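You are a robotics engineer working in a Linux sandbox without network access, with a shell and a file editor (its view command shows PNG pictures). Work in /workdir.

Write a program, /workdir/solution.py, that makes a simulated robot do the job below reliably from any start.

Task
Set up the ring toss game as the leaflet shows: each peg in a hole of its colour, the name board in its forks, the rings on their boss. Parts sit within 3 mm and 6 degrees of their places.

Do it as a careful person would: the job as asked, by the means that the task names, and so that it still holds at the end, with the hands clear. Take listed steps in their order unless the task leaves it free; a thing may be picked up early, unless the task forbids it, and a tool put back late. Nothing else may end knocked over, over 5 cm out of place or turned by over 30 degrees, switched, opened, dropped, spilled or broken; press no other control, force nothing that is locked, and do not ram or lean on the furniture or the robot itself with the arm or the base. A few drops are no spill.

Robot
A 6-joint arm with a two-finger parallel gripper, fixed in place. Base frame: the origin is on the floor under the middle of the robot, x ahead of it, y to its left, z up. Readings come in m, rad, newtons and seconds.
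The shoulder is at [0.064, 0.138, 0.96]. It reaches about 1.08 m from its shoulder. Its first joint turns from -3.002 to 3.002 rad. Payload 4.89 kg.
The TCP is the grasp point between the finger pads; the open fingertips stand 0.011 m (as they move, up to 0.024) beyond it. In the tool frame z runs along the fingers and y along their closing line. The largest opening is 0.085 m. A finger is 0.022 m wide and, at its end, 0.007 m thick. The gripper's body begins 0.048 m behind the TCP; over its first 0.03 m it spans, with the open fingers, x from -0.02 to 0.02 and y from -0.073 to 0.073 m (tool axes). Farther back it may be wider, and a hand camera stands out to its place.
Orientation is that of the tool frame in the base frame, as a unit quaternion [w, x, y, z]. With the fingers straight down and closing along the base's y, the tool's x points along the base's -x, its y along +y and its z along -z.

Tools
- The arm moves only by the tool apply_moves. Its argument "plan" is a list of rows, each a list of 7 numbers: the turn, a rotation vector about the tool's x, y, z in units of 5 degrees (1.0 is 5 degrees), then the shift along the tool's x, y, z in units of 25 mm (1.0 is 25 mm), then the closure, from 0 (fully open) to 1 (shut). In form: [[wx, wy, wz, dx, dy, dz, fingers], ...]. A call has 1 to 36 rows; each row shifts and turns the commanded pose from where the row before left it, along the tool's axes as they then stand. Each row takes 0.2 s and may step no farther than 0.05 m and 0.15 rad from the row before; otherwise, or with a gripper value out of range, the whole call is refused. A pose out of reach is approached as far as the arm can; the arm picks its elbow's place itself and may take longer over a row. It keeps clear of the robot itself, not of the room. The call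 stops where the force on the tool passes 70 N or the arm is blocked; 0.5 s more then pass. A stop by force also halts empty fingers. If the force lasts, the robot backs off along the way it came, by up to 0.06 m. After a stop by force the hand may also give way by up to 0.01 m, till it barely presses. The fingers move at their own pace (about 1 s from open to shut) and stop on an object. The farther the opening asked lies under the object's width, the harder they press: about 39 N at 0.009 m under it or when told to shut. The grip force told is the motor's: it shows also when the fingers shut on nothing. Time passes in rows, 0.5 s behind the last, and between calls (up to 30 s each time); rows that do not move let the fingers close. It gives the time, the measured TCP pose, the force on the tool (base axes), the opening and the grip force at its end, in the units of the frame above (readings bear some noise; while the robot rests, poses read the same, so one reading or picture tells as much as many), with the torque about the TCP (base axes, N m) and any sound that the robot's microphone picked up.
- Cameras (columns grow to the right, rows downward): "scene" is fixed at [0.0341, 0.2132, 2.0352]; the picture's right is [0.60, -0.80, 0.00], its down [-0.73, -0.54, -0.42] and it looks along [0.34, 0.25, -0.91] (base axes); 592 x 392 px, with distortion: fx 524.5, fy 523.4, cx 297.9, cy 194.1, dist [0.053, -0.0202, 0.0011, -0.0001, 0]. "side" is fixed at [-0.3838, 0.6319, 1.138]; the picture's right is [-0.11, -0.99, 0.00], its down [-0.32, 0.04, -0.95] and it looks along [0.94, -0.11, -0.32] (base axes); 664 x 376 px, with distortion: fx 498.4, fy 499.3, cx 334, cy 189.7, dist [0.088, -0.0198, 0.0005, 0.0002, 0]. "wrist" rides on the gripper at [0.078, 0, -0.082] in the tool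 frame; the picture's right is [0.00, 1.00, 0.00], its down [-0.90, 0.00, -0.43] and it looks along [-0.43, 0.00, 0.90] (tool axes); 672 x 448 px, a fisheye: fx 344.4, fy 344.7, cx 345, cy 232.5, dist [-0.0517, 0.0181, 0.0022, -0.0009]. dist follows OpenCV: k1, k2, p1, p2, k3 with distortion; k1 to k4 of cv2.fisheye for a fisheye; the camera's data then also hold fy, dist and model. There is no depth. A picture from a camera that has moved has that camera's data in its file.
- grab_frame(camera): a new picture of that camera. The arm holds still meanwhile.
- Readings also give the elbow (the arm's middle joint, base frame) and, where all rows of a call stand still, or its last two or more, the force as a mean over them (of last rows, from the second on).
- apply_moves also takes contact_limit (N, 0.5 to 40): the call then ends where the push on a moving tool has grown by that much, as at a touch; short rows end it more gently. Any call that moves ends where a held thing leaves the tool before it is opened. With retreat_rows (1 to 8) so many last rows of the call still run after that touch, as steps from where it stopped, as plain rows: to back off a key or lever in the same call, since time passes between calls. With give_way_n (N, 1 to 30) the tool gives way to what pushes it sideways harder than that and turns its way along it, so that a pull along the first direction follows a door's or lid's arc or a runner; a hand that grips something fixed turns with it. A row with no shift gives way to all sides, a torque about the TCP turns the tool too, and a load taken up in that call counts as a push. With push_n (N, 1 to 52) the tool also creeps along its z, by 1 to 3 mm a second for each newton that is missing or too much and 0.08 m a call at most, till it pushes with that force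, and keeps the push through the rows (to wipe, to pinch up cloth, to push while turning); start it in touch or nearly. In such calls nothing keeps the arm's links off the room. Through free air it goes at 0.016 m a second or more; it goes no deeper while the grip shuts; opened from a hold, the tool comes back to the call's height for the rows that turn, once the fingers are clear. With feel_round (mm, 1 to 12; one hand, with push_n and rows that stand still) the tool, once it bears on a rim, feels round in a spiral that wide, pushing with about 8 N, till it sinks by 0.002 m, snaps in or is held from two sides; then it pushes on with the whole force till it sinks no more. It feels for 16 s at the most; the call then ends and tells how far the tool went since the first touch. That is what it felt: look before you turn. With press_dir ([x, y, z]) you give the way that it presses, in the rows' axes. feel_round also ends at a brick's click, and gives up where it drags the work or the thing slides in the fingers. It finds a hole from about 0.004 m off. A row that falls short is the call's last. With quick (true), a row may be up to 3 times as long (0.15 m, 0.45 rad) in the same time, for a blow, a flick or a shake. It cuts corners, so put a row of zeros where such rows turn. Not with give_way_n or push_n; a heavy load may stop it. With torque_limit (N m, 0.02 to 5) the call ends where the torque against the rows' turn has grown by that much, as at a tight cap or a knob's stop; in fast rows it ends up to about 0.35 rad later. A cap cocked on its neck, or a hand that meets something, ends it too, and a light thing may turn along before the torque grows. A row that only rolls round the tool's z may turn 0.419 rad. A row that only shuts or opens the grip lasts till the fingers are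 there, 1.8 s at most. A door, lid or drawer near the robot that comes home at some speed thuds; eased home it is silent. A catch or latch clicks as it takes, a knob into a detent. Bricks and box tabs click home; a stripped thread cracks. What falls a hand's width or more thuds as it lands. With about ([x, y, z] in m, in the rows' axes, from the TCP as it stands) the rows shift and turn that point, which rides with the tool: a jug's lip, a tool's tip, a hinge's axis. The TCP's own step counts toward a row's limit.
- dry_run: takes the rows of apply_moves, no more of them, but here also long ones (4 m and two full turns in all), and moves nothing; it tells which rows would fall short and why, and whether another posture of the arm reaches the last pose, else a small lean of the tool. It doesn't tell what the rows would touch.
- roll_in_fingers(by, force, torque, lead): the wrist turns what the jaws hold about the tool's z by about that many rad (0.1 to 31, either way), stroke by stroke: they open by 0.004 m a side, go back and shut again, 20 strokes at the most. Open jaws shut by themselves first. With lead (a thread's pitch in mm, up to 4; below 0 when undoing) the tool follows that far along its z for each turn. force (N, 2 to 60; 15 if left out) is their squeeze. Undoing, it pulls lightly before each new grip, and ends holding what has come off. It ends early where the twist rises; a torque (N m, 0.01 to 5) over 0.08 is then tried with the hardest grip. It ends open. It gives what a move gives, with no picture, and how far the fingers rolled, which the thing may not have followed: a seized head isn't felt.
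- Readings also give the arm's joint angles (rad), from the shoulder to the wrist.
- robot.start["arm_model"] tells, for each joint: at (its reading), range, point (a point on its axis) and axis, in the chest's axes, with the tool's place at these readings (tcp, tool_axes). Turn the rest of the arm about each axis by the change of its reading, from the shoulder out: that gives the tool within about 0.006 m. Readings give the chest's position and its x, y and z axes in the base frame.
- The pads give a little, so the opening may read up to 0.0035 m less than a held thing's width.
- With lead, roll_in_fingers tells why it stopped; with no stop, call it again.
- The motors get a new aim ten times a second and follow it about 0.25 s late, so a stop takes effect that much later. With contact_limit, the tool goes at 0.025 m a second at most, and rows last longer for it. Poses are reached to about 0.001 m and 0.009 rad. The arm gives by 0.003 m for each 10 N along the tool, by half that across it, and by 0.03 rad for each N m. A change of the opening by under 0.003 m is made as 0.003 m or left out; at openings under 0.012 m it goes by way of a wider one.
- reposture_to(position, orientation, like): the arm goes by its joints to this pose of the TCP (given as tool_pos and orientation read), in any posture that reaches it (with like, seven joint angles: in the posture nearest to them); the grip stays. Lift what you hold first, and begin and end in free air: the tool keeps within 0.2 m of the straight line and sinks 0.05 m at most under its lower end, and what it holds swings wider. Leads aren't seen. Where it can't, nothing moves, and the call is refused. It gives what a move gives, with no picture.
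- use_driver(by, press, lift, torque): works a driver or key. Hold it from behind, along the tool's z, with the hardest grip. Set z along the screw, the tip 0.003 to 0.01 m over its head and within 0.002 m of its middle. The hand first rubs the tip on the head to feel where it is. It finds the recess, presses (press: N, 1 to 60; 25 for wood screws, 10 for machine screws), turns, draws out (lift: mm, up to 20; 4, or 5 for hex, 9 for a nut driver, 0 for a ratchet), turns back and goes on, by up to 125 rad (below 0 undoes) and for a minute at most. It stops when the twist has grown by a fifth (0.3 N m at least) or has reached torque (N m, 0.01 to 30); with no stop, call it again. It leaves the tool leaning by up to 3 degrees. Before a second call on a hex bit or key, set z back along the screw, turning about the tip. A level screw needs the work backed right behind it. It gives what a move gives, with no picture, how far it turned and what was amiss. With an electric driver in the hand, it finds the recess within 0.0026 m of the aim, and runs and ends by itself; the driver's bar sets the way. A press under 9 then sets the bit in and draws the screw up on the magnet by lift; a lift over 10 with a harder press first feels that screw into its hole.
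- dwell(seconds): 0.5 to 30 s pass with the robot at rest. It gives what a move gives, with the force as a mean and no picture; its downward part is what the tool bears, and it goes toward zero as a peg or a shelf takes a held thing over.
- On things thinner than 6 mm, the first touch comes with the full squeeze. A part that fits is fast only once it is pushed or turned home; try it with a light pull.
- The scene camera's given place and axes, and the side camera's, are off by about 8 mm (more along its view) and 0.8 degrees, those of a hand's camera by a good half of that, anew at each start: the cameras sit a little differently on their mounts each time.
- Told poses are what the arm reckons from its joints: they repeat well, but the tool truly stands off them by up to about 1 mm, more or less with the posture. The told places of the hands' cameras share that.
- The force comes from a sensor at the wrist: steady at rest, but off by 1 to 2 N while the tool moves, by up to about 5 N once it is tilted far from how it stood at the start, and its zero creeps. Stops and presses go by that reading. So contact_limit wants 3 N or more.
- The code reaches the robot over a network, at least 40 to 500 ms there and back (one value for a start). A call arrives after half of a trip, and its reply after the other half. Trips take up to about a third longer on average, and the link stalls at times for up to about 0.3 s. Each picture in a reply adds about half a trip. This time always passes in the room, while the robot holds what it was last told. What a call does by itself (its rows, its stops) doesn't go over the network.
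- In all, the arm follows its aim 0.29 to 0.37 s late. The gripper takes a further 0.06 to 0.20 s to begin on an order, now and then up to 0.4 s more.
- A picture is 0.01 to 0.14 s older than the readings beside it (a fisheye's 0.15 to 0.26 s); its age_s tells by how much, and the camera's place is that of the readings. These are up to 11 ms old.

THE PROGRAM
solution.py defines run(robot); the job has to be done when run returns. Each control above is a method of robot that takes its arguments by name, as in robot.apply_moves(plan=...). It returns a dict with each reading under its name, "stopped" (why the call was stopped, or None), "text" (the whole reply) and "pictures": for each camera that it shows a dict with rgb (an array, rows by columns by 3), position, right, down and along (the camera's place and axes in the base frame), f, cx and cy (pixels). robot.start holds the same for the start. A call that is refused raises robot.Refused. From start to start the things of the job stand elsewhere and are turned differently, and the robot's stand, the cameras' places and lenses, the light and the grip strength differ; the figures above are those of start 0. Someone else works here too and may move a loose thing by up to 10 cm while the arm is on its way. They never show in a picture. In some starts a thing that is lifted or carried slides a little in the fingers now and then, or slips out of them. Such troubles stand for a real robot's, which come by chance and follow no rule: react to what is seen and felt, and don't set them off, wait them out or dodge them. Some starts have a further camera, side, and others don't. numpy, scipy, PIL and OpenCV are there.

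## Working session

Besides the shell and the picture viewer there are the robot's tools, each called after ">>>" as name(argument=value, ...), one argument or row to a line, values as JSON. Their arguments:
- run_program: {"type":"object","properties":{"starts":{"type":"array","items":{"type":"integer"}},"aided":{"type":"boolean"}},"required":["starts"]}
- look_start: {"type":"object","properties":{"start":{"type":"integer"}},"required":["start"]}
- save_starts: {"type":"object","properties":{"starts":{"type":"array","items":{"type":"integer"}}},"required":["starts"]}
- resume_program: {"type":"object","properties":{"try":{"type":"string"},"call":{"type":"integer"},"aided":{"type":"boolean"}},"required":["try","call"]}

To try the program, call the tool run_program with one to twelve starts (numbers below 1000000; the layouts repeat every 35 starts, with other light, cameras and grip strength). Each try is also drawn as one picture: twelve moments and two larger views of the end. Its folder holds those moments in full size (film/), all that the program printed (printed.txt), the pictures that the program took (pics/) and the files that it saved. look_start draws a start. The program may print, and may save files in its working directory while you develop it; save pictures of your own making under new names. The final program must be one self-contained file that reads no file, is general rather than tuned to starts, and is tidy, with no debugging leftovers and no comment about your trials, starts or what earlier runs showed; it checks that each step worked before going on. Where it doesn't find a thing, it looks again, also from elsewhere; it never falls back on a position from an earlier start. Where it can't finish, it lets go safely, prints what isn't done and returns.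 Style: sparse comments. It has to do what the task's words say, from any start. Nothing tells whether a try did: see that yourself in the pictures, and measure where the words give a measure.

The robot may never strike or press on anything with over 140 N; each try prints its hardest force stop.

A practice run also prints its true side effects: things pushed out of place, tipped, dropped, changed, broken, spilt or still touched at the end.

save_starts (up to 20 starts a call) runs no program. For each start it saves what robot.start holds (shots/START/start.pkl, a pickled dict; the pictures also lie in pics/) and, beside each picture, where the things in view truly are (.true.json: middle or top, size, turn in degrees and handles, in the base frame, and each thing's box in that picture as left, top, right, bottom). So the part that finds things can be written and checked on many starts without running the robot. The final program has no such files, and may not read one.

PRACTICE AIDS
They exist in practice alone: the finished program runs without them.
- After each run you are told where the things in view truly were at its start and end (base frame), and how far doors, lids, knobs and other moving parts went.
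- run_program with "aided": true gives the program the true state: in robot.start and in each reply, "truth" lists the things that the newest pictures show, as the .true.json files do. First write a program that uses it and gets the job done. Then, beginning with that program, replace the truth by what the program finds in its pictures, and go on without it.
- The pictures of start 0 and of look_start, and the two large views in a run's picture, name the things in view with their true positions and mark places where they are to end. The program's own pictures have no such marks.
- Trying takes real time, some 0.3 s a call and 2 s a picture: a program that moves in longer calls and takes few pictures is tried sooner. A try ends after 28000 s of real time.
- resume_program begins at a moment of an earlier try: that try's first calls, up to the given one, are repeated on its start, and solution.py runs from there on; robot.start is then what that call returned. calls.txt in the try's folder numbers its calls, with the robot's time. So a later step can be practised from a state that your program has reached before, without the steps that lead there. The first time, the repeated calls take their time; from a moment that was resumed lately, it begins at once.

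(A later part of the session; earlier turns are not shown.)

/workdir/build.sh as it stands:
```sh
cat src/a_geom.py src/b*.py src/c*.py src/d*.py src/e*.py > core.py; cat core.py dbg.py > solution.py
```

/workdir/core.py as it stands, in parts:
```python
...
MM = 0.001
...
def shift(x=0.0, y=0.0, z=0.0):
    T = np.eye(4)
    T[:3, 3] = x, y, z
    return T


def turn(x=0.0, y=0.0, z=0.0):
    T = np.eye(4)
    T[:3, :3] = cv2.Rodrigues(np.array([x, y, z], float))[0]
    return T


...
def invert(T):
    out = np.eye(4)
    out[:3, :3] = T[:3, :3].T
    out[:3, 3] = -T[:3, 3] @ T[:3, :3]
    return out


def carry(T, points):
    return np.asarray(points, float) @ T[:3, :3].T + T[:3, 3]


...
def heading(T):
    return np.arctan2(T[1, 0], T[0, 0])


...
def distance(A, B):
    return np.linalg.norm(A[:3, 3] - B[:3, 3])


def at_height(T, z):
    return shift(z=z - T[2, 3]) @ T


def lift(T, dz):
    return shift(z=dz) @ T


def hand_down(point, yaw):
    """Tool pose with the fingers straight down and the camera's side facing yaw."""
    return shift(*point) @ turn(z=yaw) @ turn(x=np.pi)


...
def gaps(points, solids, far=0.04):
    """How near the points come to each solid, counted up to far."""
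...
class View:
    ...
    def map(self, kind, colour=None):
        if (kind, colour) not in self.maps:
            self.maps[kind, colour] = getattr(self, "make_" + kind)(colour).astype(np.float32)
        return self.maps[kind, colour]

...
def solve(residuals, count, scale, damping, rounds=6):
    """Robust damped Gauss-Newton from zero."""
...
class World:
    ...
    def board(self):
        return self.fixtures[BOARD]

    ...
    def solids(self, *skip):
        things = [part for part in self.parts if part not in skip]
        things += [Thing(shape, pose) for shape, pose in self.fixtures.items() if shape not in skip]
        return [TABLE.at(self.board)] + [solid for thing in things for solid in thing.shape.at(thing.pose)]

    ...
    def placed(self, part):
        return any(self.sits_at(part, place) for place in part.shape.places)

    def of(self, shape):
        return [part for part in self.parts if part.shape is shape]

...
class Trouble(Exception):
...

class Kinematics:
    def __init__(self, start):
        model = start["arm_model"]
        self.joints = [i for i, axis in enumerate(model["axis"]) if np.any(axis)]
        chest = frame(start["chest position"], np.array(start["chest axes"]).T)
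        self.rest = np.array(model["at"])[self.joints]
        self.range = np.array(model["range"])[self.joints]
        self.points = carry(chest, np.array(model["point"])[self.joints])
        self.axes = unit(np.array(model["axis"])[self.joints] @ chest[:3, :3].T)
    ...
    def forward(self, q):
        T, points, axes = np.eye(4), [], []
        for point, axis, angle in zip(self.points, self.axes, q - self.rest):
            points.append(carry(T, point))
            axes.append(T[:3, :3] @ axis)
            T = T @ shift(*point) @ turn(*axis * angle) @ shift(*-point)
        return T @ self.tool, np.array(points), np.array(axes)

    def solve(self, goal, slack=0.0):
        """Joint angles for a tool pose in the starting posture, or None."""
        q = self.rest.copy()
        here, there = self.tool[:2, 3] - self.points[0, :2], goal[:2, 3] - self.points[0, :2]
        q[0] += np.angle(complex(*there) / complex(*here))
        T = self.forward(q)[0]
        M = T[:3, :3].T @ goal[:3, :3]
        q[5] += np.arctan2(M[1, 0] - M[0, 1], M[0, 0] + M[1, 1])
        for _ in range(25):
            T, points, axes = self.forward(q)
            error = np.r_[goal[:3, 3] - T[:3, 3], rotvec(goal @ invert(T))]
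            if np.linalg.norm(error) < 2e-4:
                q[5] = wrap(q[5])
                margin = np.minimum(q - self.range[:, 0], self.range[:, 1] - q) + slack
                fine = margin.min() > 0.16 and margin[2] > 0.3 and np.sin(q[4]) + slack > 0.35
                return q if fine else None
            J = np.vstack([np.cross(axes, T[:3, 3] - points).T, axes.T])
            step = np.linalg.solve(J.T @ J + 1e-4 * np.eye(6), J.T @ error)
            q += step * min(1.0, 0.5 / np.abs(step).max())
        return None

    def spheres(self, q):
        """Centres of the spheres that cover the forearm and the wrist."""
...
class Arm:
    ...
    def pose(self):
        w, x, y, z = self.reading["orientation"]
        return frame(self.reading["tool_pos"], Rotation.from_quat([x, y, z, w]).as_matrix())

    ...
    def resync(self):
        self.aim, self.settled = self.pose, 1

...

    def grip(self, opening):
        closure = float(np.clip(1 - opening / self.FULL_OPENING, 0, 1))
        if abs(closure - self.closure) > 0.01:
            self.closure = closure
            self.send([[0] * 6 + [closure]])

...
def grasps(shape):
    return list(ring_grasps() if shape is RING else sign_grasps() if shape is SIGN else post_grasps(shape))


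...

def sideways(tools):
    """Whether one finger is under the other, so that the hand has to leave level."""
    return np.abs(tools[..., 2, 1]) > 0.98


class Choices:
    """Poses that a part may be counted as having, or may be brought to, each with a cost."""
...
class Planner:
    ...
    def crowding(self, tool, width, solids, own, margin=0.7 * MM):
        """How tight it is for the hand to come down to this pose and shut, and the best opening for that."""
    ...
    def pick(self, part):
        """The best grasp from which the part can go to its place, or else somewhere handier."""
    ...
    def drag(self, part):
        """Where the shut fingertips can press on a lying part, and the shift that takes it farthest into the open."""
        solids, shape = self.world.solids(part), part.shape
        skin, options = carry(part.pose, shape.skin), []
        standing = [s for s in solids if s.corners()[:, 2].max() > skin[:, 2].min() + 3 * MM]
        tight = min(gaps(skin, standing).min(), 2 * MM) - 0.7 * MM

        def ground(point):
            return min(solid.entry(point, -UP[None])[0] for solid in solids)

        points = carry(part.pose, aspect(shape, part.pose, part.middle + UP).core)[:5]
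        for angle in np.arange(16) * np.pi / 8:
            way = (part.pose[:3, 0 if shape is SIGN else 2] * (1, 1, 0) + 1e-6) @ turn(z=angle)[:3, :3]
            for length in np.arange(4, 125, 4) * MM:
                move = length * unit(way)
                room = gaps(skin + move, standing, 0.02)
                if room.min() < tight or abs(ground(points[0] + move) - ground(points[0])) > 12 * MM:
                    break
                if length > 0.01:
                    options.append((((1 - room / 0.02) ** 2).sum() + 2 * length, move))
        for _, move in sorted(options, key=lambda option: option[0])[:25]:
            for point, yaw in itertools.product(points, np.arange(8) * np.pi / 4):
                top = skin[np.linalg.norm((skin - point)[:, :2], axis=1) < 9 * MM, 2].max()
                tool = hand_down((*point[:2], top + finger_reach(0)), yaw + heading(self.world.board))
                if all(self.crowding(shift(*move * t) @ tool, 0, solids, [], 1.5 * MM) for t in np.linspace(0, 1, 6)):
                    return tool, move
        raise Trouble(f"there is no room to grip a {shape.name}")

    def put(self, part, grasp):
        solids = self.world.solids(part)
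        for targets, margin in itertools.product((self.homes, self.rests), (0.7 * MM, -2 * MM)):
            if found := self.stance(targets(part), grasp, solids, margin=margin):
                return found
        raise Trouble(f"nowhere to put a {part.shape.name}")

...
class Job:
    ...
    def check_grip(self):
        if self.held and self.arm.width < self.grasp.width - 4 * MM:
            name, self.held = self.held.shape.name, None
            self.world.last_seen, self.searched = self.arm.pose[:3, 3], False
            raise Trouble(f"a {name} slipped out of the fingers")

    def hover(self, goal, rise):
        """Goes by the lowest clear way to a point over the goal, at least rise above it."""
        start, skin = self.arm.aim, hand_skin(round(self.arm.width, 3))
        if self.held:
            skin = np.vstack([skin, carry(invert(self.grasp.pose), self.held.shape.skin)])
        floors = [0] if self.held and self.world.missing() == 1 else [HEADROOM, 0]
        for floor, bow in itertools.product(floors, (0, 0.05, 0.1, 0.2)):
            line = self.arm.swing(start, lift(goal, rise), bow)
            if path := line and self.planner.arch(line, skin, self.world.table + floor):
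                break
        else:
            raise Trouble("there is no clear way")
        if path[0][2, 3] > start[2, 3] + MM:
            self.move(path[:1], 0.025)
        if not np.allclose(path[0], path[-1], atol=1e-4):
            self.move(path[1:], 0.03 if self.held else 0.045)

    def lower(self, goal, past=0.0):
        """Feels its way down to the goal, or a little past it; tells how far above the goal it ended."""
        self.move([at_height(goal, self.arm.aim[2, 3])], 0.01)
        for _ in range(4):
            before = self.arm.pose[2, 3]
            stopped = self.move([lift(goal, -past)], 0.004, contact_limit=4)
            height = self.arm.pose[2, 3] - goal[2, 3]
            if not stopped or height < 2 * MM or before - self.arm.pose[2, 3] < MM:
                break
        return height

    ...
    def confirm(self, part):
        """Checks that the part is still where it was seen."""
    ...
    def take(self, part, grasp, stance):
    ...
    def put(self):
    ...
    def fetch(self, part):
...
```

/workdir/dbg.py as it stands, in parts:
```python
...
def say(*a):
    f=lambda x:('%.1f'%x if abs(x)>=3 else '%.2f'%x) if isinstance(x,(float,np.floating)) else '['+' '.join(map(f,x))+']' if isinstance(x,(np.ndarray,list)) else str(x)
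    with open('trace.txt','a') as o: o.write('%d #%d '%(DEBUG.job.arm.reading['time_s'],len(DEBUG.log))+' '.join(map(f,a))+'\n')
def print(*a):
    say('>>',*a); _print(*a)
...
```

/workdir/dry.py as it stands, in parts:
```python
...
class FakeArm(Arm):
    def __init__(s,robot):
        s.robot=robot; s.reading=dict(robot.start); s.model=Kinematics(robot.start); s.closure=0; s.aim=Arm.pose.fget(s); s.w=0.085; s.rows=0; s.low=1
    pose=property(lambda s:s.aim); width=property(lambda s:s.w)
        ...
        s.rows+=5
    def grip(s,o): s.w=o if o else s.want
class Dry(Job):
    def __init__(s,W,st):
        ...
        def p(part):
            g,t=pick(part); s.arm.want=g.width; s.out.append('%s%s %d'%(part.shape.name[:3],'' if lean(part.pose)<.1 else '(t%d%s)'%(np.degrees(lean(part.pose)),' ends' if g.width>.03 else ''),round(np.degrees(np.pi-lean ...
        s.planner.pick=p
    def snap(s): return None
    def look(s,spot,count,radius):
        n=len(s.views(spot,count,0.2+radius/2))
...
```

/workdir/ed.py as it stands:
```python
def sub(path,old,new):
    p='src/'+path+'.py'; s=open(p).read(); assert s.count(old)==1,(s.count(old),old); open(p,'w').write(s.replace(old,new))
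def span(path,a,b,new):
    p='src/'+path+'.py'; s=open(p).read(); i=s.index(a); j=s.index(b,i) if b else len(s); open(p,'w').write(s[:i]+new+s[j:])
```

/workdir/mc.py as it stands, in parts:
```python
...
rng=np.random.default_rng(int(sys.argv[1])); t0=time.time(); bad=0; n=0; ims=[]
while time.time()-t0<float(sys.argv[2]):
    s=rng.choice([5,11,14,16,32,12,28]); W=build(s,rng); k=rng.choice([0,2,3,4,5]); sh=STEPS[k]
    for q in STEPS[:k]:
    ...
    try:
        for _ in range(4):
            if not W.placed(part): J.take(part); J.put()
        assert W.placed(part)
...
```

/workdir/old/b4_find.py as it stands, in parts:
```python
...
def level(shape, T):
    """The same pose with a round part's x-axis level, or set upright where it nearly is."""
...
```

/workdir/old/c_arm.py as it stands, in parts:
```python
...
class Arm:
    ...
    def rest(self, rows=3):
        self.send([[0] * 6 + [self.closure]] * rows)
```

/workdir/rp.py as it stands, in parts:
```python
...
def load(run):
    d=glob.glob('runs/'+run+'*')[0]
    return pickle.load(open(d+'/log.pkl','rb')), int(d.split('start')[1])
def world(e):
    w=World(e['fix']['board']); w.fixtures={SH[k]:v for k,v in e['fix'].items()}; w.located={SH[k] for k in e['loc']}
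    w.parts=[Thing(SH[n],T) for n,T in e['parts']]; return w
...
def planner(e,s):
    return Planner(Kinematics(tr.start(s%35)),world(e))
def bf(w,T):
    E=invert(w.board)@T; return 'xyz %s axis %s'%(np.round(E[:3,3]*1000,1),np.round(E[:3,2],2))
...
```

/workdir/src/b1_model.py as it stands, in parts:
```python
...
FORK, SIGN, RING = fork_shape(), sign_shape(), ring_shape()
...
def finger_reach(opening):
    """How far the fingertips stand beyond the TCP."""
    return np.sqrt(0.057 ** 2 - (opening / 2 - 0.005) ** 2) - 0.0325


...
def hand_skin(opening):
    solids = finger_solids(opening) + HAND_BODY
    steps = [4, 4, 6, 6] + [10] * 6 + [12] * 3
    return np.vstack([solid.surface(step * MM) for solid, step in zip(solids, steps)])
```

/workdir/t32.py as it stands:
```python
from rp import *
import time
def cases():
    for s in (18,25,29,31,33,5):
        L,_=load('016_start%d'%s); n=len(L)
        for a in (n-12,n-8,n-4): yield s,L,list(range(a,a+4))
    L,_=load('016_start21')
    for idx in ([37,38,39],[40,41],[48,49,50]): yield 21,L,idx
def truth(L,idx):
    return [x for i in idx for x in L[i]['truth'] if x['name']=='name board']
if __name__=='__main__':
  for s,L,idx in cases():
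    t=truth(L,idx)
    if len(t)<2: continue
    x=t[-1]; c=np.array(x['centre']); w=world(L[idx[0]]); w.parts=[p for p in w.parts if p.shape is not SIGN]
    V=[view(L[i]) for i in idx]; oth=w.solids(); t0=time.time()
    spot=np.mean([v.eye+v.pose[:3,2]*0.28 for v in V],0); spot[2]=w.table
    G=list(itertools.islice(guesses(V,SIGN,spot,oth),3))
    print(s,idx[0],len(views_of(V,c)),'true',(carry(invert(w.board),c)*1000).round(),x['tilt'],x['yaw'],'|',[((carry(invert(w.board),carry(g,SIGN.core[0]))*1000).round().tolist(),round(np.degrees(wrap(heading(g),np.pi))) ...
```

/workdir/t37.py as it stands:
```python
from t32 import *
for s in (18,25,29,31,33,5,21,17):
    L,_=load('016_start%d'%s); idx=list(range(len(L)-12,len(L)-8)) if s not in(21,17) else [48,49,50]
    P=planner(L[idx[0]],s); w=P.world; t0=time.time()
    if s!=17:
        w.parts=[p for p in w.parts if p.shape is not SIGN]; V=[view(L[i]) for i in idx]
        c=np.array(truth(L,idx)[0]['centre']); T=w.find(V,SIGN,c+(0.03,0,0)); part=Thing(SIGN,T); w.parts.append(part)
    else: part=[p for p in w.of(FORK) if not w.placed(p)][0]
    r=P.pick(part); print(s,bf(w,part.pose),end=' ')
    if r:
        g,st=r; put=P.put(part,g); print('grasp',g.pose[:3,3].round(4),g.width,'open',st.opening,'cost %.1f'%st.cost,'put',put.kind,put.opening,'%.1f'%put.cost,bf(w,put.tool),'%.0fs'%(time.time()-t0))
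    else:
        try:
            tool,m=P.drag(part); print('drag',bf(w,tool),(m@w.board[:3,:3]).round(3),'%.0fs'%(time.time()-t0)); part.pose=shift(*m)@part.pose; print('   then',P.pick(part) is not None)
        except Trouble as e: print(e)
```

```bash
cd /workdir && export OMP_NUM_THREADS=1 && cat > e7.py <<'E'
from ed import *
sub('d_plan','''def sideways(tools):
    """Whether one finger is under the other, so that the hand has to leave level."""
    return np.abs(tools[..., 2, 1]) > 0.98


''','')
sub('c_arm','''class Kinematics:''','''def sideways(tools):
    """Whether one finger is under the other. The wrist is then flipped, as it would else hang under the hand."""
    return np.abs(tools[..., 2, 1]) > 0.98


class Kinematics:''')
sub('c_arm','''        """Joint angles for a tool pose in the starting posture, or None."""
        q = self.rest.copy()
''','''        """Joint angles for a tool pose, or None."""
        q, flip = self.rest.copy(), -1 if sideways(goal) else 1
        q[3:5] -= (flip < 0) * np.array([0.5, 2 * q[4]])
''')
sub('c_arm','np.sin(q[4]) + slack > 0.35','flip * np.sin(q[4]) + slack > 0.35')
sub('c_arm','''    def grip(self, opening):''','''    def reposture(self, goal):
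        like = np.array(self.reading["joint angles"], float)
        like[self.model.joints] = self.model.solve(goal, slack=0.2)
        x, y, z, w = Rotation.from_matrix(goal[:3, :3]).as_quat()
        self.reading = self.robot.reposture_to(position=goal[:3, 3].tolist(), like=like.tolist(),
                                               orientation=[float(v) for v in (w, x, y, z)])
        self.resync()

    def grip(self, opening):''')
sub('d_plan','''            for point, yaw in itertools.product(points, np.arange(8) * np.pi / 4):
                top = skin[np.linalg.norm((skin - point)[:, :2], axis=1) < 9 * MM, 2].max()
                tool = hand_down((*point[:2], top + finger_reach(0)), yaw + heading(self.world.board))
''','''            for slant, point, yaw in itertools.product((0, 0.4, -0.4), points, np.arange(8) * np.pi / 4):
                top = skin[np.linalg.norm((skin - point)[:, :2], axis=1) < 9 * MM, 2].max()
                tool = hand_down((*point[:2], top), yaw + heading(self.world.board)) @ turn(y=slant)
                tool = tool @ shift(11 * MM * np.sign(slant), 0, -finger_reach(0))
''')
E
python e7.py && sh build.sh && python t37.py; cat > t39.py <<'E'
from t32 import *
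for s in (18,31,5,29,21,33):
    L,_=load('016_start%d'%s); P=planner(L[-1],s); w=P.world; M=P.model
    T=lift(w.board@SIGN.places[0],0.019); sol=w.solids(*w.of(SIGN))
    for g in [g for g in grasps(SIGN) if g.width>0.05 and abs(g.pose[0,3])<0.01][2::5]:
        tool=T@g.pose; hi=at_height(tool,w.table+0.3)@shift(z=-0.08); b=M.solve(hi)
        if b is None: print(s,'none'); continue
        best=[]
        for yaw in np.arange(8)*np.pi/4:
            d=hand_down(carry(w.board,(-0.035,-0.05,0.3)),yaw+heading(w.board)); a=M.solve(d)
            if a is None: continue
            path=[a+t*(b-a) for t in np.linspace(0,1,30)]; F=[M.forward(q)[0] for q in path]
            skin=np.vstack([hand_skin(0.06),carry(invert(g.pose),SIGN.skin)])
            best.append((round(yaw,1),round(min(gaps(carry(f,skin),sol,0.3).min() for f in F),2),round(min(gaps(M.spheres(q),sol,0.3).min() for q in path),2),round(max(distance(f,d) for f in F),2)))
        print(s,b.round(2),M.solve(tool).round(2),[tuple(map(float,x)) for x in best[::2]])
E
python t39.py
```

```text
18 xyz [205.4 112.6  37.1] axis [ 0.03  0.88 -0.48] grasp [ 0.04   -0.0182  0.03  ] 0.06 open 0.076 cost 0.7 put slots 0.066 5.8 xyz [ 5.  93.8 97. ] axis [-0.  1.  0.] 3s
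25 xyz [214.8 107.2  23.7] axis [0. 0. 1.] grasp [0.    0.    0.038] 0.008 open 0.024 cost 0.2 put place 0.024 0.1 xyz [-35. 112.  86.] axis [ 0. -0. -1.] 3s
29 xyz [  4.1 111.9  47.7] axis [-0.35 -0.    0.94] grasp [0.0013 0.     0.0378] 0.008 open 0.024 cost 0.1 put place 0.024 0.2 xyz [-33.7 112.   85.8] axis [-0.26 -0.   -0.97] 2s
31 xyz [259.7 138.9  30.6] axis [ 0.03 -0.95 -0.32] grasp [-0.04   -0.0192  0.03  ] 0.06 open 0.076 cost 0.7 put slots 0.066 5.8 xyz [-75.   92.8  97. ] axis [0. 1. 0.] 3s
33 xyz [295.1 133.7   7.5] axis [0. 0. 1.] grasp [0.    0.    0.038] 0.008 open 0.024 cost 0.2 put place 0.024 0.1 xyz [-35. 112.  86.] axis [ 0. -0. -1.] 2s
5 xyz [207.3 119.6  26.7] axis [-0.02  0.93 -0.37] grasp [ 0.04   -0.0192  0.03  ] 0.06 open 0.076 cost 0.8 put slots 0.066 5.8 xyz [ 5.  92.8 97. ] axis [0. 1. 0.] 4s
21 xyz [  6.9 113.   48.4] axis [-0.36  0.    0.93] grasp [0.0013 0.     0.0378] 0.008 open 0.024 cost 0.1 put place 0.024 0.2 xyz [-33.7 112.   85.8] axis [-0.26 -0.   -0.97] 2s
17 xyz [276.4  95.3  18. ] axis [-1.    0.07  0.  ] there is no room to grip a fork
18 [ 0.98  0.28  1.98  0.69 -1.74  1.57] [ 0.95  0.79  1.83  1.05 -1.71  1.57] [(0.0, 0.19, 0.27, 0.28), (2.4, 0.19, 0.27, 0.28), (3.9, 0.19, 0.27, 0.28), (5.5, 0.18, 0.27, 0.28)]
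18 [ 0.98  0.28  1.98  0.69 -1.74 -1.57] [ 0.95  0.79  1.83  1.05 -1.71 -1.57] [(0.0, 0.19, 0.27, 0.28), (2.4, 0.19, 0.27, 0.28), (3.9, 0.18, 0.27, 0.28), (5.5, 0.19, 0.27, 0.28)]
31 [ 1.02  0.38  1.83  0.64 -1.86  1.57] [ 0.98  0.85  1.68  0.96 -1.82  1.57] [(0.0, 0.19, 0.27, 0.29), (2.4, 0.19, 0.27, 0.29), (3.9, 0.17, 0.27, 0.29), (5.5, 0.18, 0.27, 0.29)]
31 [ 1.02  0.38  1.83  0.64 -1.86 -1.57] [ 0.98  0.85  1.68  0.96 -1.82 -1.57] [(0.0, 0.19, 0.27, 0.29), (2.4, 0.19, 0.27, 0.29), (3.9, 0.17, 0.27, 0.29), (5.5, 0.19, 0.27, 0.29)]
5 [ 1.15  0.27  1.98  0.69 -1.97  1.57] [ 1.09  0.78  1.87  1.08 -1.91  1.57] [(0.0, 0.19, 0.27, 0.3), (1.6, 0.17, 0.27, 0.3), (3.1, 0.19, 0.27, 0.3), (4.7, 0.17, 0.27, 0.3)]
5 [ 1.15  0.27  1.98  0.69 -1.97 -1.57] [ 1.09  0.78  1.87  1.08 -1.91 -1.57] [(0.0, 0.19, 0.27, 0.3), (1.6, 0.17, 0.27, 0.3), (3.1, 0.17, 0.27, 0.3), (4.7, 0.18, 0.27, 0.3)]
29 [ 0.74  0.39  1.82  0.64 -1.5   1.57] [ 0.75  0.87  1.64  0.94 -1.51  1.57] [(0.0, 0.19, 0.27, 0.26), (2.4, 0.19, 0.27, 0.26), (3.9, 0.19, 0.27, 0.26), (5.5, 0.17, 0.27, 0.26)]
29 [ 0.74  0.39  1.82  0.64 -1.5  -1.57] [ 0.75  0.87  1.64  0.94 -1.51 -1.57] [(0.0, 0.19, 0.27, 0.26), (2.4, 0.19, 0.27, 0.26), (3.9, 0.17, 0.27, 0.26), (5.5, 0.19, 0.27, 0.26)]
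21 [ 1.11  0.37  1.84  0.64 -1.88  1.57] [ 1.07  0.85  1.7   0.97 -1.84  1.57] [(0.0, 0.19, 0.27, 0.29), (2.4, 0.19, 0.27, 0.29), (3.9, 0.18, 0.27, 0.29), (5.5, 0.17, 0.27, 0.29)]
21 [ 1.11  0.37  1.84  0.64 -1.88 -1.57] [ 1.07  0.85  1.7   0.97 -1.84 -1.57] [(0.0, 0.19, 0.27, 0.29), (2.4, 0.19, 0.27, 0.29), (3.9, 0.17, 0.27, 0.29), (5.5, 0.19, 0.27, 0.29)]
33 [ 1.    0.38  1.83  0.64 -1.82  1.57] [ 0.96  0.85  1.68  0.96 -1.78  1.57] [(0.0, 0.19, 0.27, 0.29), (2.4, 0.19, 0.27, 0.29), (3.9, 0.19, 0.27, 0.29), (5.5, 0.18, 0.27, 0.29)]
33 [ 1.    0.38  1.83  0.64 -1.82 -1.57] [ 0.96  0.85  1.68  0.96 -1.78 -1.57] [(0.0, 0.19, 0.27, 0.29), (2.4, 0.19, 0.27, 0.29), (3.9, 0.17, 0.27, 0.29), (5.5, 0.19, 0.27, 0.29)]
```

```bash
cd /workdir && export OMP_NUM_THREADS=1 && cat > e8.py <<'E'
from ed import *
span('d_plan','''        for _, move in sorted(options''','''        raise Trouble(f"there is no room''','''        tools = []
        for (slant, aside), point, yaw in itertools.product(((0, 0), (0, 8), (0, -8), (0.4, 11), (-0.4, -11)),
                                                            points, np.arange(8) * np.pi / 4):
            top = skin[np.linalg.norm((skin - point)[:, :2], axis=1) < 9 * MM, 2].max()
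            tool = hand_down((*point[:2], top), yaw + heading(self.world.board)) @ turn(y=slant)
            tools.append(tool @ shift(aside * MM, 0, -finger_reach(0)))
        tools = list(itertools.islice((T for T in tools if self.crowding(T, 0, solids, [], 1.5 * MM)), 12))
        for (_, move), tool in itertools.product(sorted(options, key=lambda option: option[0])[:40], tools):
            if all(self.crowding(shift(*move * t) @ tool, 0, solids, [], 1.5 * MM) for t in (1, 0.8, 0.6, 0.4, 0.2)):
                return tool, move
''')
sub('e_job','''        start, skin = self.arm.aim, hand_skin(round(self.arm.width, 3))
''','''        if sideways(goal) != sideways(self.arm.aim):
            self.flip_wrist(goal)
        start, skin = self.arm.aim, hand_skin(round(self.arm.width, 3))
''')
sub('e_job','''    def lower(self, goal''','''    def flip_wrist(self, goal):
        board = self.world.board
        down = hand_down(carry(board, (-0.035, -0.05, 0.3)), heading(board) - np.pi / 2)
        level = at_height(goal if sideways(goal) else self.arm.aim, down[2, 3]) @ shift(z=-0.08)
        self.hover(down if sideways(goal) else level, 0)
        self.arm.reposture(level if sideways(goal) else down)
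        say("  flipped", self.arm.reading["stopped"], np.array(self.arm.reading["joint angles"]), self.arm.width / MM)
        self.check_grip()

    def lower(self, goal''')
E
python e8.py && sh build.sh && python t37.py | tail -2
cat > e9.py <<'E'
s=open('dry.py').read()
s=s.replace("g,t=pick(part); s.arm.want","r=pick(part)\n            if not r: s.out.append('DRAG'); return None\n            g,t=r; s.arm.want")
s=s.replace("    def snap(s): return None","    def snap(s): return None\n    def confirm(s,p): pass")
s=s.replace("s.rows=0;","s.rows=0; s.want=0; s.reading['wrist_force']=0;")
s=s.replace("    def grip(s,o)","    def reposture(s,g): s.aim=g; s.reading['stopped']=None\n    def grip(s,o)")
open('dry.py','w').write(s)
s=open('mc.py').read()
s=s.replace("for _ in range(4):\n            if not W.placed(part): J.take(part); J.put()","for _ in range(6):\n            if not W.placed(part): J.fetch(part)\n        if 'DRAG' in J.out: print('  ok' if W.placed(part) else '  no',sh.name,bf(W,T@shift(z=sh.length/2)),J.out,'%.0fs'%(time.time()-t),flush=True)")
s=s.replace("k=rng.choice([0,2,3,4,5])","k=rng.choice([0,0,2,2,2,3,4,5])")
open('mc.py','w').write(s)
E
python e9.py; grep -n "def p(part)" -A4 dry.py | cut -c1-330; (timeout 560 python mc.py 1 420 > o1.txt 2>&1 &  timeout 560 python mc.py 2 420 > o2.txt 2>&1; wait); cut -c1-230 o1.txt o2.txt
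```

```text
17 xyz [276.4  95.3  18. ] axis [-1.    0.07  0.  ] drag xyz [236.5  90.1  52.3] axis [-0.  0. -1.] [-0.009 -0.018  0.   ] 7s
   then True
33:        def p(part):
34-            r=pick(part)
35-            if not r: s.out.append('DRAG'); return None
36-            g,t=r; s.arm.want=g.width; s.out.append('%s%s %d'%(part.shape.name[:3],'' if lean(part.pose)<.1 else '(t%d%s)'%(np.degrees(lean(part.pose)),' ends' if g.width>.03 else ''),round(np.degrees(np.pi-lean(t.tool))))); return g,t
37-        s.planner.pick=p
  no blue peg xyz [-97.3  88.6  32. ] axis [ 1.  -0.1  0. ] ['DRAG', 'DRAG', 'DRAG', 'DRAG', 'DRAG', 'DRAG'] 152s
12 blue peg xyz [-97.3  88.6  32. ] axis [ 1.  -0.1  0. ]  ['DRAG', 'DRAG', 'DRAG', 'DRAG', 'DRAG', 'DRAG'] 152s
  ok blue peg xyz [-255.2   35.2   30. ] axis [-1.   0.2  0. ] ['DRAG', 'DRAG', 'blu(t90) 15/75'] 46s
1 of 32
  ok blue peg xyz [-66.7  74.3  32. ] axis [-0.9 -0.3  0. ] ['DRAG', 'blu(t90) 30/60'] 32s
5 blue peg xyz [-277.6   -5.3   30. ] axis [0.7 0.7 0. ] there is no room to grip a blue peg ['DRAG'] 22s
  ok blue peg xyz [-192.8   59.8    8. ] axis [-0. -1.  0.] ['DRAG', 'DRAG', 'DRAG', 'blu(t90) 30/60'] 88s
  no blue peg xyz [-268.6   45.1   30. ] axis [0.9 0.3 0. ] ['DRAG', 'DRAG', 'DRAG', 'DRAG', 'DRAG', 'DRAG'] 137s
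16 blue peg xyz [-268.6   45.1   30. ] axis [0.9 0.3 0. ]  ['DRAG', 'DRAG', 'DRAG', 'DRAG', 'DRAG', 'DRAG'] 137s
2 of 16
```

```bash
cd /workdir && ls && cat build.sh && wc -l src/*.py && cat src/e_job.py
```

```text
ba0.py
base.py
build.sh
cal.pkl
cam.py
core.py
d0.txt
d1.txt
dbg.py
drop.py
dry.py
ds.py
e1.py
e2.py
e3.py
e4.py
e5.py
e6.py
e7.py
e8.py
e9.py
ed.py
m0.npy
m1.py
m2.py
mc.py
mont.py
o1.txt
o2.txt
old
pics
rp.py
runs
shots
solution.py
src
src_v14
start0
t1.py
t10.py
t11.py
t2.py
t20.py
t21.py
t22.py
t23.py
t24.py
t25.py
t26.py
t27.py
t28.py
t29.py
t3.py
t30.py
t31.py
t32.py
t33.py
t34.py
t35.py
t36.py
t37.py
t38.py
t39.py
t4.py
t5.py
t6.py
t7.py
t8.py
t9.py
tr.py
v
viz.py
w34.pkl
cat src/a_geom.py src/b*.py src/c*.py src/d*.py src/e*.py > core.py; cat core.py dbg.py > solution.py
  159 src/a_geom.py
  142 src/b1_model.py
  128 src/b2_view.py
  163 src/b3_fit.py
  245 src/b4_find.py
  178 src/b5_world.py
  148 src/c_arm.py
  267 src/d_plan.py
  349 src/e_job.py
 1779 total
# ---------------------------------------------------------------- the job

class Job:
    def __init__(self, robot):
        self.robot, self.arm = robot, Arm(robot)
        self.mount = np.eye(4)
        self.world = self.planner = None
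        self.held = self.grasp = None
        self.doubted = np.zeros(3)
        self.searched = False

    # ---- looking

    def snap(self):
        picture = self.robot.grab_frame(camera="wrist")["pictures"]["wrist"]
        return View(picture, self.mount, [s.at(self.arm.pose) for s in finger_solids(self.arm.width)])

    def views(self, spot, count, reach=0.2):
        views = []
        for tool in self.planner.viewpoints(spot, count, self.arm.aim, reach):
            self.hover(tool, 0)
            if distance(tool, self.arm.aim) > 5 * MM:
                self.move([tool])
            views.append(self.snap())
        return views

    def look(self, spot, count, radius):
        self.world.update(self.views(spot, count, 0.2 + radius / 2), spot, radius)

    def spot_board(self):
        """The board's rough pose, from any camera."""
        pictures, home = dict(self.robot.start["pictures"]), self.arm.aim
        for angle in (0, 0.5, 1.0, 1.5, -0.5, -1.0, -1.5):
            if angle:
                self.arm.follow(self.arm.swing(self.arm.aim, turn(z=angle) @ home))
                pictures = {name: self.robot.grab_frame(camera=name)["pictures"][name] for name in pictures}
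            found = []
            for view in map(View, pictures.values()):
                heights = [z for z in view.eye[2] - np.geomspace(0.15, 1.7, 45) if 0.55 < z < 0.95]
                found.append(search_board(view, heights, (0.3, 0.3 * np.sign(angle + 0.1)), 0.8))
            score, board = max(found, key=lambda entry: entry[0])
            if score > 3.3:
                return board
        raise Trouble("the board is nowhere to be seen")

    def locate_board(self):
        """Finds the board closely, and with it how the wrist camera sits on its mount."""
        board = self.spot_board()
        for count, reach in ((1, 0.4), (6, 0.25), (6, 0.25), (6, 0.28)):
            self.world = World(board)
            self.planner = Planner(self.arm.model, self.world)
            sightings = []
            for view in self.views(carry(board, (-0.035, -0.01, BOARD_TOP)), count, reach):
                heights = board[2, 3] + np.arange(-0.07, 0.08, 0.02) * (1 if count == 1 else 0.3)
                score, rough = search_board(view, heights, board[:2, 3], 0.33)
                if score > 2.5:
                    rough = fit([view], BOARD, rough, FREE, (), (10, 5, 2), 0.01)
                    sightings.append(Edges(view, BOARD, rough, 2))
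                    board = shift(*rough[:3, 3]) @ turn(z=heading(rough))
            if len(sightings) > 3:
                mount, fine, error = calibrate(sightings, board)
                say("calibration", len(sightings), error, mount[:3, 3] / MM, fine[:3, 3] / MM)
                if error < 0.8:
                    self.mount, self.world.fixtures[BOARD] = mount, fine
                    return
        raise Trouble("the board can't be made out")

    def search(self, done):
        """Looks over the table, nearest spots first, till done() holds."""
        near = self.world.last_seen
        grid = [(x, y) for x in (-0.28, 0.3) for y in (0.04, -0.17, 0.25)]
        grid += [(0, 0), (0, -0.2), (-0.52, 0.15), (-0.52, -0.1), (0.55, 0.15), (0.55, -0.1)]
        spots = sorted(carry(self.world.board, [(x, y, 0.03) for x, y in grid]), key=lambda s: np.linalg.norm(s - near))
        for spot in [np.r_[near[:2], self.world.table + 0.03], *spots]:
            self.look(spot, 4, 0.2)
            say("search", [len(self.world.of(s)) for s in STEPS])
            if done():
                return True
        return False

    def survey(self):
        for x in (-0.28, 0.3):
            self.look(carry(self.world.board, (x, 0.04, 0.03)), 4, 0.2)
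        if not {RACK, TRAY} <= self.world.located:
            self.search(lambda: {RACK, TRAY} <= self.world.located)

    # ---- moving

    def move(self, path, step=0.04, **options):
        stopped = self.arm.follow(path, step, **options)
        self.check_grip()
        if stopped and "as much as was asked" not in stopped:
            say("stopped", stopped[:120])
        if stopped and not options:
            raise Trouble("the arm was stopped")
        return stopped

    def check_grip(self):
        if self.held and self.arm.width < self.grasp.width - 4 * MM:
            name, self.held = self.held.shape.name, None
            self.world.last_seen, self.searched = self.arm.pose[:3, 3], False
            raise Trouble(f"a {name} slipped out of the fingers")

    def hover(self, goal, rise):
        """Goes by the lowest clear way to a point over the goal, at least rise above it."""
        if sideways(goal) != sideways(self.arm.aim):
            self.flip_wrist(goal)
        start, skin = self.arm.aim, hand_skin(round(self.arm.width, 3))
        if self.held:
            skin = np.vstack([skin, carry(invert(self.grasp.pose), self.held.shape.skin)])
        floors = [0] if self.held and self.world.missing() == 1 else [HEADROOM, 0]
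        for floor, bow in itertools.product(floors, (0, 0.05, 0.1, 0.2)):
            line = self.arm.swing(start, lift(goal, rise), bow)
            if path := line and self.planner.arch(line, skin, self.world.table + floor):
                break
        else:
            raise Trouble("there is no clear way")
        if path[0][2, 3] > start[2, 3] + MM:
            self.move(path[:1], 0.025)
        if not np.allclose(path[0], path[-1], atol=1e-4):
            self.move(path[1:], 0.03 if self.held else 0.045)

    def flip_wrist(self, goal):
        board = self.world.board
        down = hand_down(carry(board, (-0.035, -0.05, 0.3)), heading(board) - np.pi / 2)
        level = at_height(goal if sideways(goal) else self.arm.aim, down[2, 3]) @ shift(z=-0.08)
        self.hover(down if sideways(goal) else level, 0)
        self.arm.reposture(level if sideways(goal) else down)
        say("  flipped", self.arm.reading["stopped"], np.array(self.arm.reading["joint angles"]), self.arm.width / MM)
        self.check_grip()

    def lower(self, goal, past=0.0):
        """Feels its way down to the goal, or a little past it; tells how far above the goal it ended."""
        self.move([at_height(goal, self.arm.aim[2, 3])], 0.01)
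        for _ in range(4):
            before = self.arm.pose[2, 3]
            stopped = self.move([lift(goal, -past)], 0.004, contact_limit=4)
            height = self.arm.pose[2, 3] - goal[2, 3]
            if not stopped or height < 2 * MM or before - self.arm.pose[2, 3] < MM:
                break
        return height

    def rise(self, height):
        self.move([lift(self.arm.aim, height)], 0.007)

    # ---- handling

    def confirm(self, part):
        """Checks that the part is still where it was seen."""
        view = self.snap()
        tolerance = 0.4 / np.linalg.norm(view.eye - part.middle)
        (expected,), (backed,) = agreement([view], part.shape, part.pose, self.world.solids(part), tolerance)
        say("  confirm", expected, backed / (expected + 1))
        if expected > 20 and backed < 0.45 * expected and np.linalg.norm(part.middle - self.doubted) > 2 * MM:
            self.doubted = part.middle
            raise Trouble(f"a {part.shape.name} was moved")

    def drag(self, part):
        tool, move = self.planner.drag(part)
        say("drag", part.shape.name, move / MM)
        self.hover(tool, 0.03)
        self.arm.grip(0)
        self.confirm(part)
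        height = self.lower(tool, 5 * MM)
        say("  pressed", height / MM, self.arm.reading["wrist_force"])
        if abs(height) < 4.5 * MM:
            self.move([lift(self.arm.aim, -MM)])
            self.move([shift(*move) @ self.arm.aim], 0.004, contact_limit=12)
            say("  dragged", self.arm.reading["wrist_force"])
            part.pose = shift(*(self.arm.pose - tool)[:2, 3]) @ part.pose
        self.rise(0.03)

    def take(self, part, grasp, stance):
        say("take", part.shape.name, grasp.width / MM, stance.opening / MM, np.degrees(lean(part.pose)),
            np.degrees(np.pi - lean(stance.tool)), grasp.cost, stance.cost)
        self.hover(stance.tool, 0.03)
        self.arm.grip(stance.opening)
        self.confirm(part)
        self.planner.failed.append(stance.tool)
        if self.lower(stance.tool) > 2.5 * MM:
            raise Trouble(f"something is in the way of a {part.shape.name}")
        self.confirm(part)
        self.arm.grip(0)
        width, pose = self.arm.width, stance.part
        if abs(width - grasp.width) > 4.5 * MM:
            self.arm.grip(stance.opening)
            raise Trouble(f"the fingers missed a {part.shape.name}")
        self.planner.failed.pop()
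        if part.shape is FORK and grasp.width < 0.03 and (width > 21 * MM) != (grasp.width > 21 * MM):
            pose = pose @ turn(z=np.pi / 2)
        # The pads centre the part and square it to themselves.
        error = invert(stance.tool) @ self.arm.pose
        planned = invert(pose) @ stance.tool
        self.grasp = Grasp(planned @ shift(error[0, 3], 0, error[2, 3]) @ turn(y=rotvec(error)[1]), width, 0)
        self.held = part
        self.world.parts.remove(part)
        self.rise(0.025)

    def inspect(self):
        """Looks at how the part sits in the fingers; gives the picture."""
        view, tool, shape = self.snap(), self.arm.pose, self.held.shape
        before = invert(self.grasp.pose)
        held = before if shape is RING else in_hand(view, shape, tool, before, self.world.solids())
        if distance(held, before) > 1e-4:
            say("  in hand", (held - before)[:3, 3] / MM, np.degrees(rotvec(held @ invert(before))[1]))
        self.grasp.pose = invert(held)
        view.hand += shape.at(tool @ held)
        return view

    def aim_at(self, stance):
        """Brings the part over the stance's target; the target, or None if it has to be chosen anew."""
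        world, target = self.world, stance.part
        self.hover(target @ self.grasp.pose, 0.055)
        view, board = self.inspect(), world.board
        if world.track_board([view], stance.kind == "place"):
            return None
        if stance.kind == "place":
            target = world.board @ invert(board) @ target
        clear = self.planner.crowding(target @ self.grasp.pose, self.grasp.width, world.solids(), [], -2 * MM)
        return target if clear else None

    def seat(self, target, kind):
        """Lowers the held part onto its target; tells whether it is in far enough to be let go."""
        shape = self.held.shape
        slack, past = (3 * MM, 0) if kind == "slots" else ({SIGN: 10, RING: 6}.get(shape, 9) * MM, 6 * MM)
        height = self.lower(target @ self.grasp.pose, past)
        say("  touch", kind, height / MM)
        if kind == "rest" or height < slack:
            return True
        self.inspect()
        height = (self.arm.pose - target @ self.grasp.pose)[2, 3]
        if height > 30 * MM:
            self.world.last_seen = target[:3, 3]
            raise Trouble(f"something is in the way of a {shape.name}")
        if slack < height < 20 * MM and shape.length:
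            stopped = self.arm.feel_round()
            self.check_grip()
            height = (self.arm.pose - target @ self.grasp.pose)[2, 3]
            say("  felt", height / MM, (self.arm.pose - target @ self.grasp.pose)[:2, 3] / MM, str(stopped)[17:60])
        return height < slack

    def put(self):
        part = self.held
        self.hover(self.arm.aim, 0)
        self.inspect()
        for x, y in ((0, 0), (0, 0), (2, 0), (-2, 0), (0, 2), (0, -2), (3, 2), (-3, -2)):
            stance = self.planner.put(part, self.grasp)
            say("put", stance.kind, np.degrees(np.pi - lean(stance.tool)), stance.cost)
            target = self.aim_at(stance)
            if target is None:
                continue
            if self.seat(shift(*self.world.board[:3, :2] @ (x * MM, y * MM)) @ target, stance.kind):
                self.release(stance.opening, target)
                return
            self.rise(0.025)
        raise Trouble(f"a {part.shape.name} won't go in")

    def release(self, opening, pose):
        part, self.held = self.held, None
        part.pose = pose
        self.world.parts.append(part)
        self.arm.grip(opening)
        if sideways(self.arm.aim):
            self.move([self.arm.aim @ shift(z=-0.03)], 0.003, contact_limit=8)
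        self.rise(0.03)

    def recover(self):
        """Sets down what is still held, as gently as can be, and lifts the hand."""
        if self.held:
            try:
                stance = self.planner.stance(self.planner.rests(self.held), self.grasp, self.world.solids())
                if stance:
                    self.hover(stance.tool, 0.03)
                self.lower(stance.tool if stance else at_height(self.arm.aim, self.world.table), 6 * MM)
                self.release(self.grasp.width + 0.012, self.arm.pose @ invert(self.grasp.pose))
            except Trouble:
                self.held = None
        if self.arm.width < 0.012:
            self.arm.grip(0.012)
        if self.arm.aim[2, 3] < self.world.table + HEADROOM:
            self.arm.follow([lift(self.arm.aim, 0.03)], 0.007)

    # ---- the leaflet's steps

    def fetch(self, part):
        known = len(self.world.parts)
        self.look(part.middle, 2 if lean(part.pose) < 0.1 else 4, 0.02)
        if part in self.world.parts and not self.world.placed(part) and len(self.world.parts) >= known:
            if plan := self.planner.pick(part):
                self.take(part, *plan)
                self.put()
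            else:
                self.drag(part)

    def step(self, shape):
        world, tries = self.world, collections.Counter()

        def loose():
            return [part for part in world.of(shape) if not world.placed(part)]

        def awkwardness(part):
            return tries[part] // 2 + lean(part.pose) - 2 * world.on_board(part) + np.linalg.norm(part.middle)

        for _ in range(3 * len(shape.places) + 12):
            try:
                if world.missing() and not self.searched:
                    self.searched = not self.search(lambda: not world.missing())
                elif not world.vacancies(shape):
                    self.look(carry(world.board, np.mean(shape.places, 0)[:3, 3] + 0.03 * UP), 3, 0.14)
                    if not world.vacancies(shape):
                        return
                elif loose():
                    part = min(loose(), key=awkwardness)
                    tries[part] += 1
                    self.fetch(part)
                elif not self.search(lambda: loose() or not world.vacancies(shape)):
                    print(f"A {shape.name} is nowhere to be seen.")
                    return
            except Trouble as trouble:
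                print(f"Trying again: {trouble}.")
                self.recover()

    def work(self):
        self.locate_board()
        self.survey()
        say("survey", [len(self.world.of(s)) for s in STEPS], [k.name for k in self.world.located])
        for _ in range(3):
            for shape in STEPS:
                if self.world.vacancies(shape) and not (shape is SIGN and self.world.vacancies(FORK)):
                    self.step(shape)
            self.look(self.world.board[:3, 3] + 0.05 * UP, 4, 0.2)
            if not self.undone():
                return

    def undone(self):
        return [shape.name for shape in STEPS if not self.world or self.world.vacancies(shape)]


def run(robot):
    job = Job(robot)
    DEBUG.start(job)
    try:
        job.work()
    except (Trouble, robot.Refused) as trouble:
        print(f"Stopping: {trouble}.")
        if job.world:
            job.recover()
    print("Not done: " + ", ".join(job.undone()) + "." if job.undone() else "The game is set up.")
    DEBUG.end()
```

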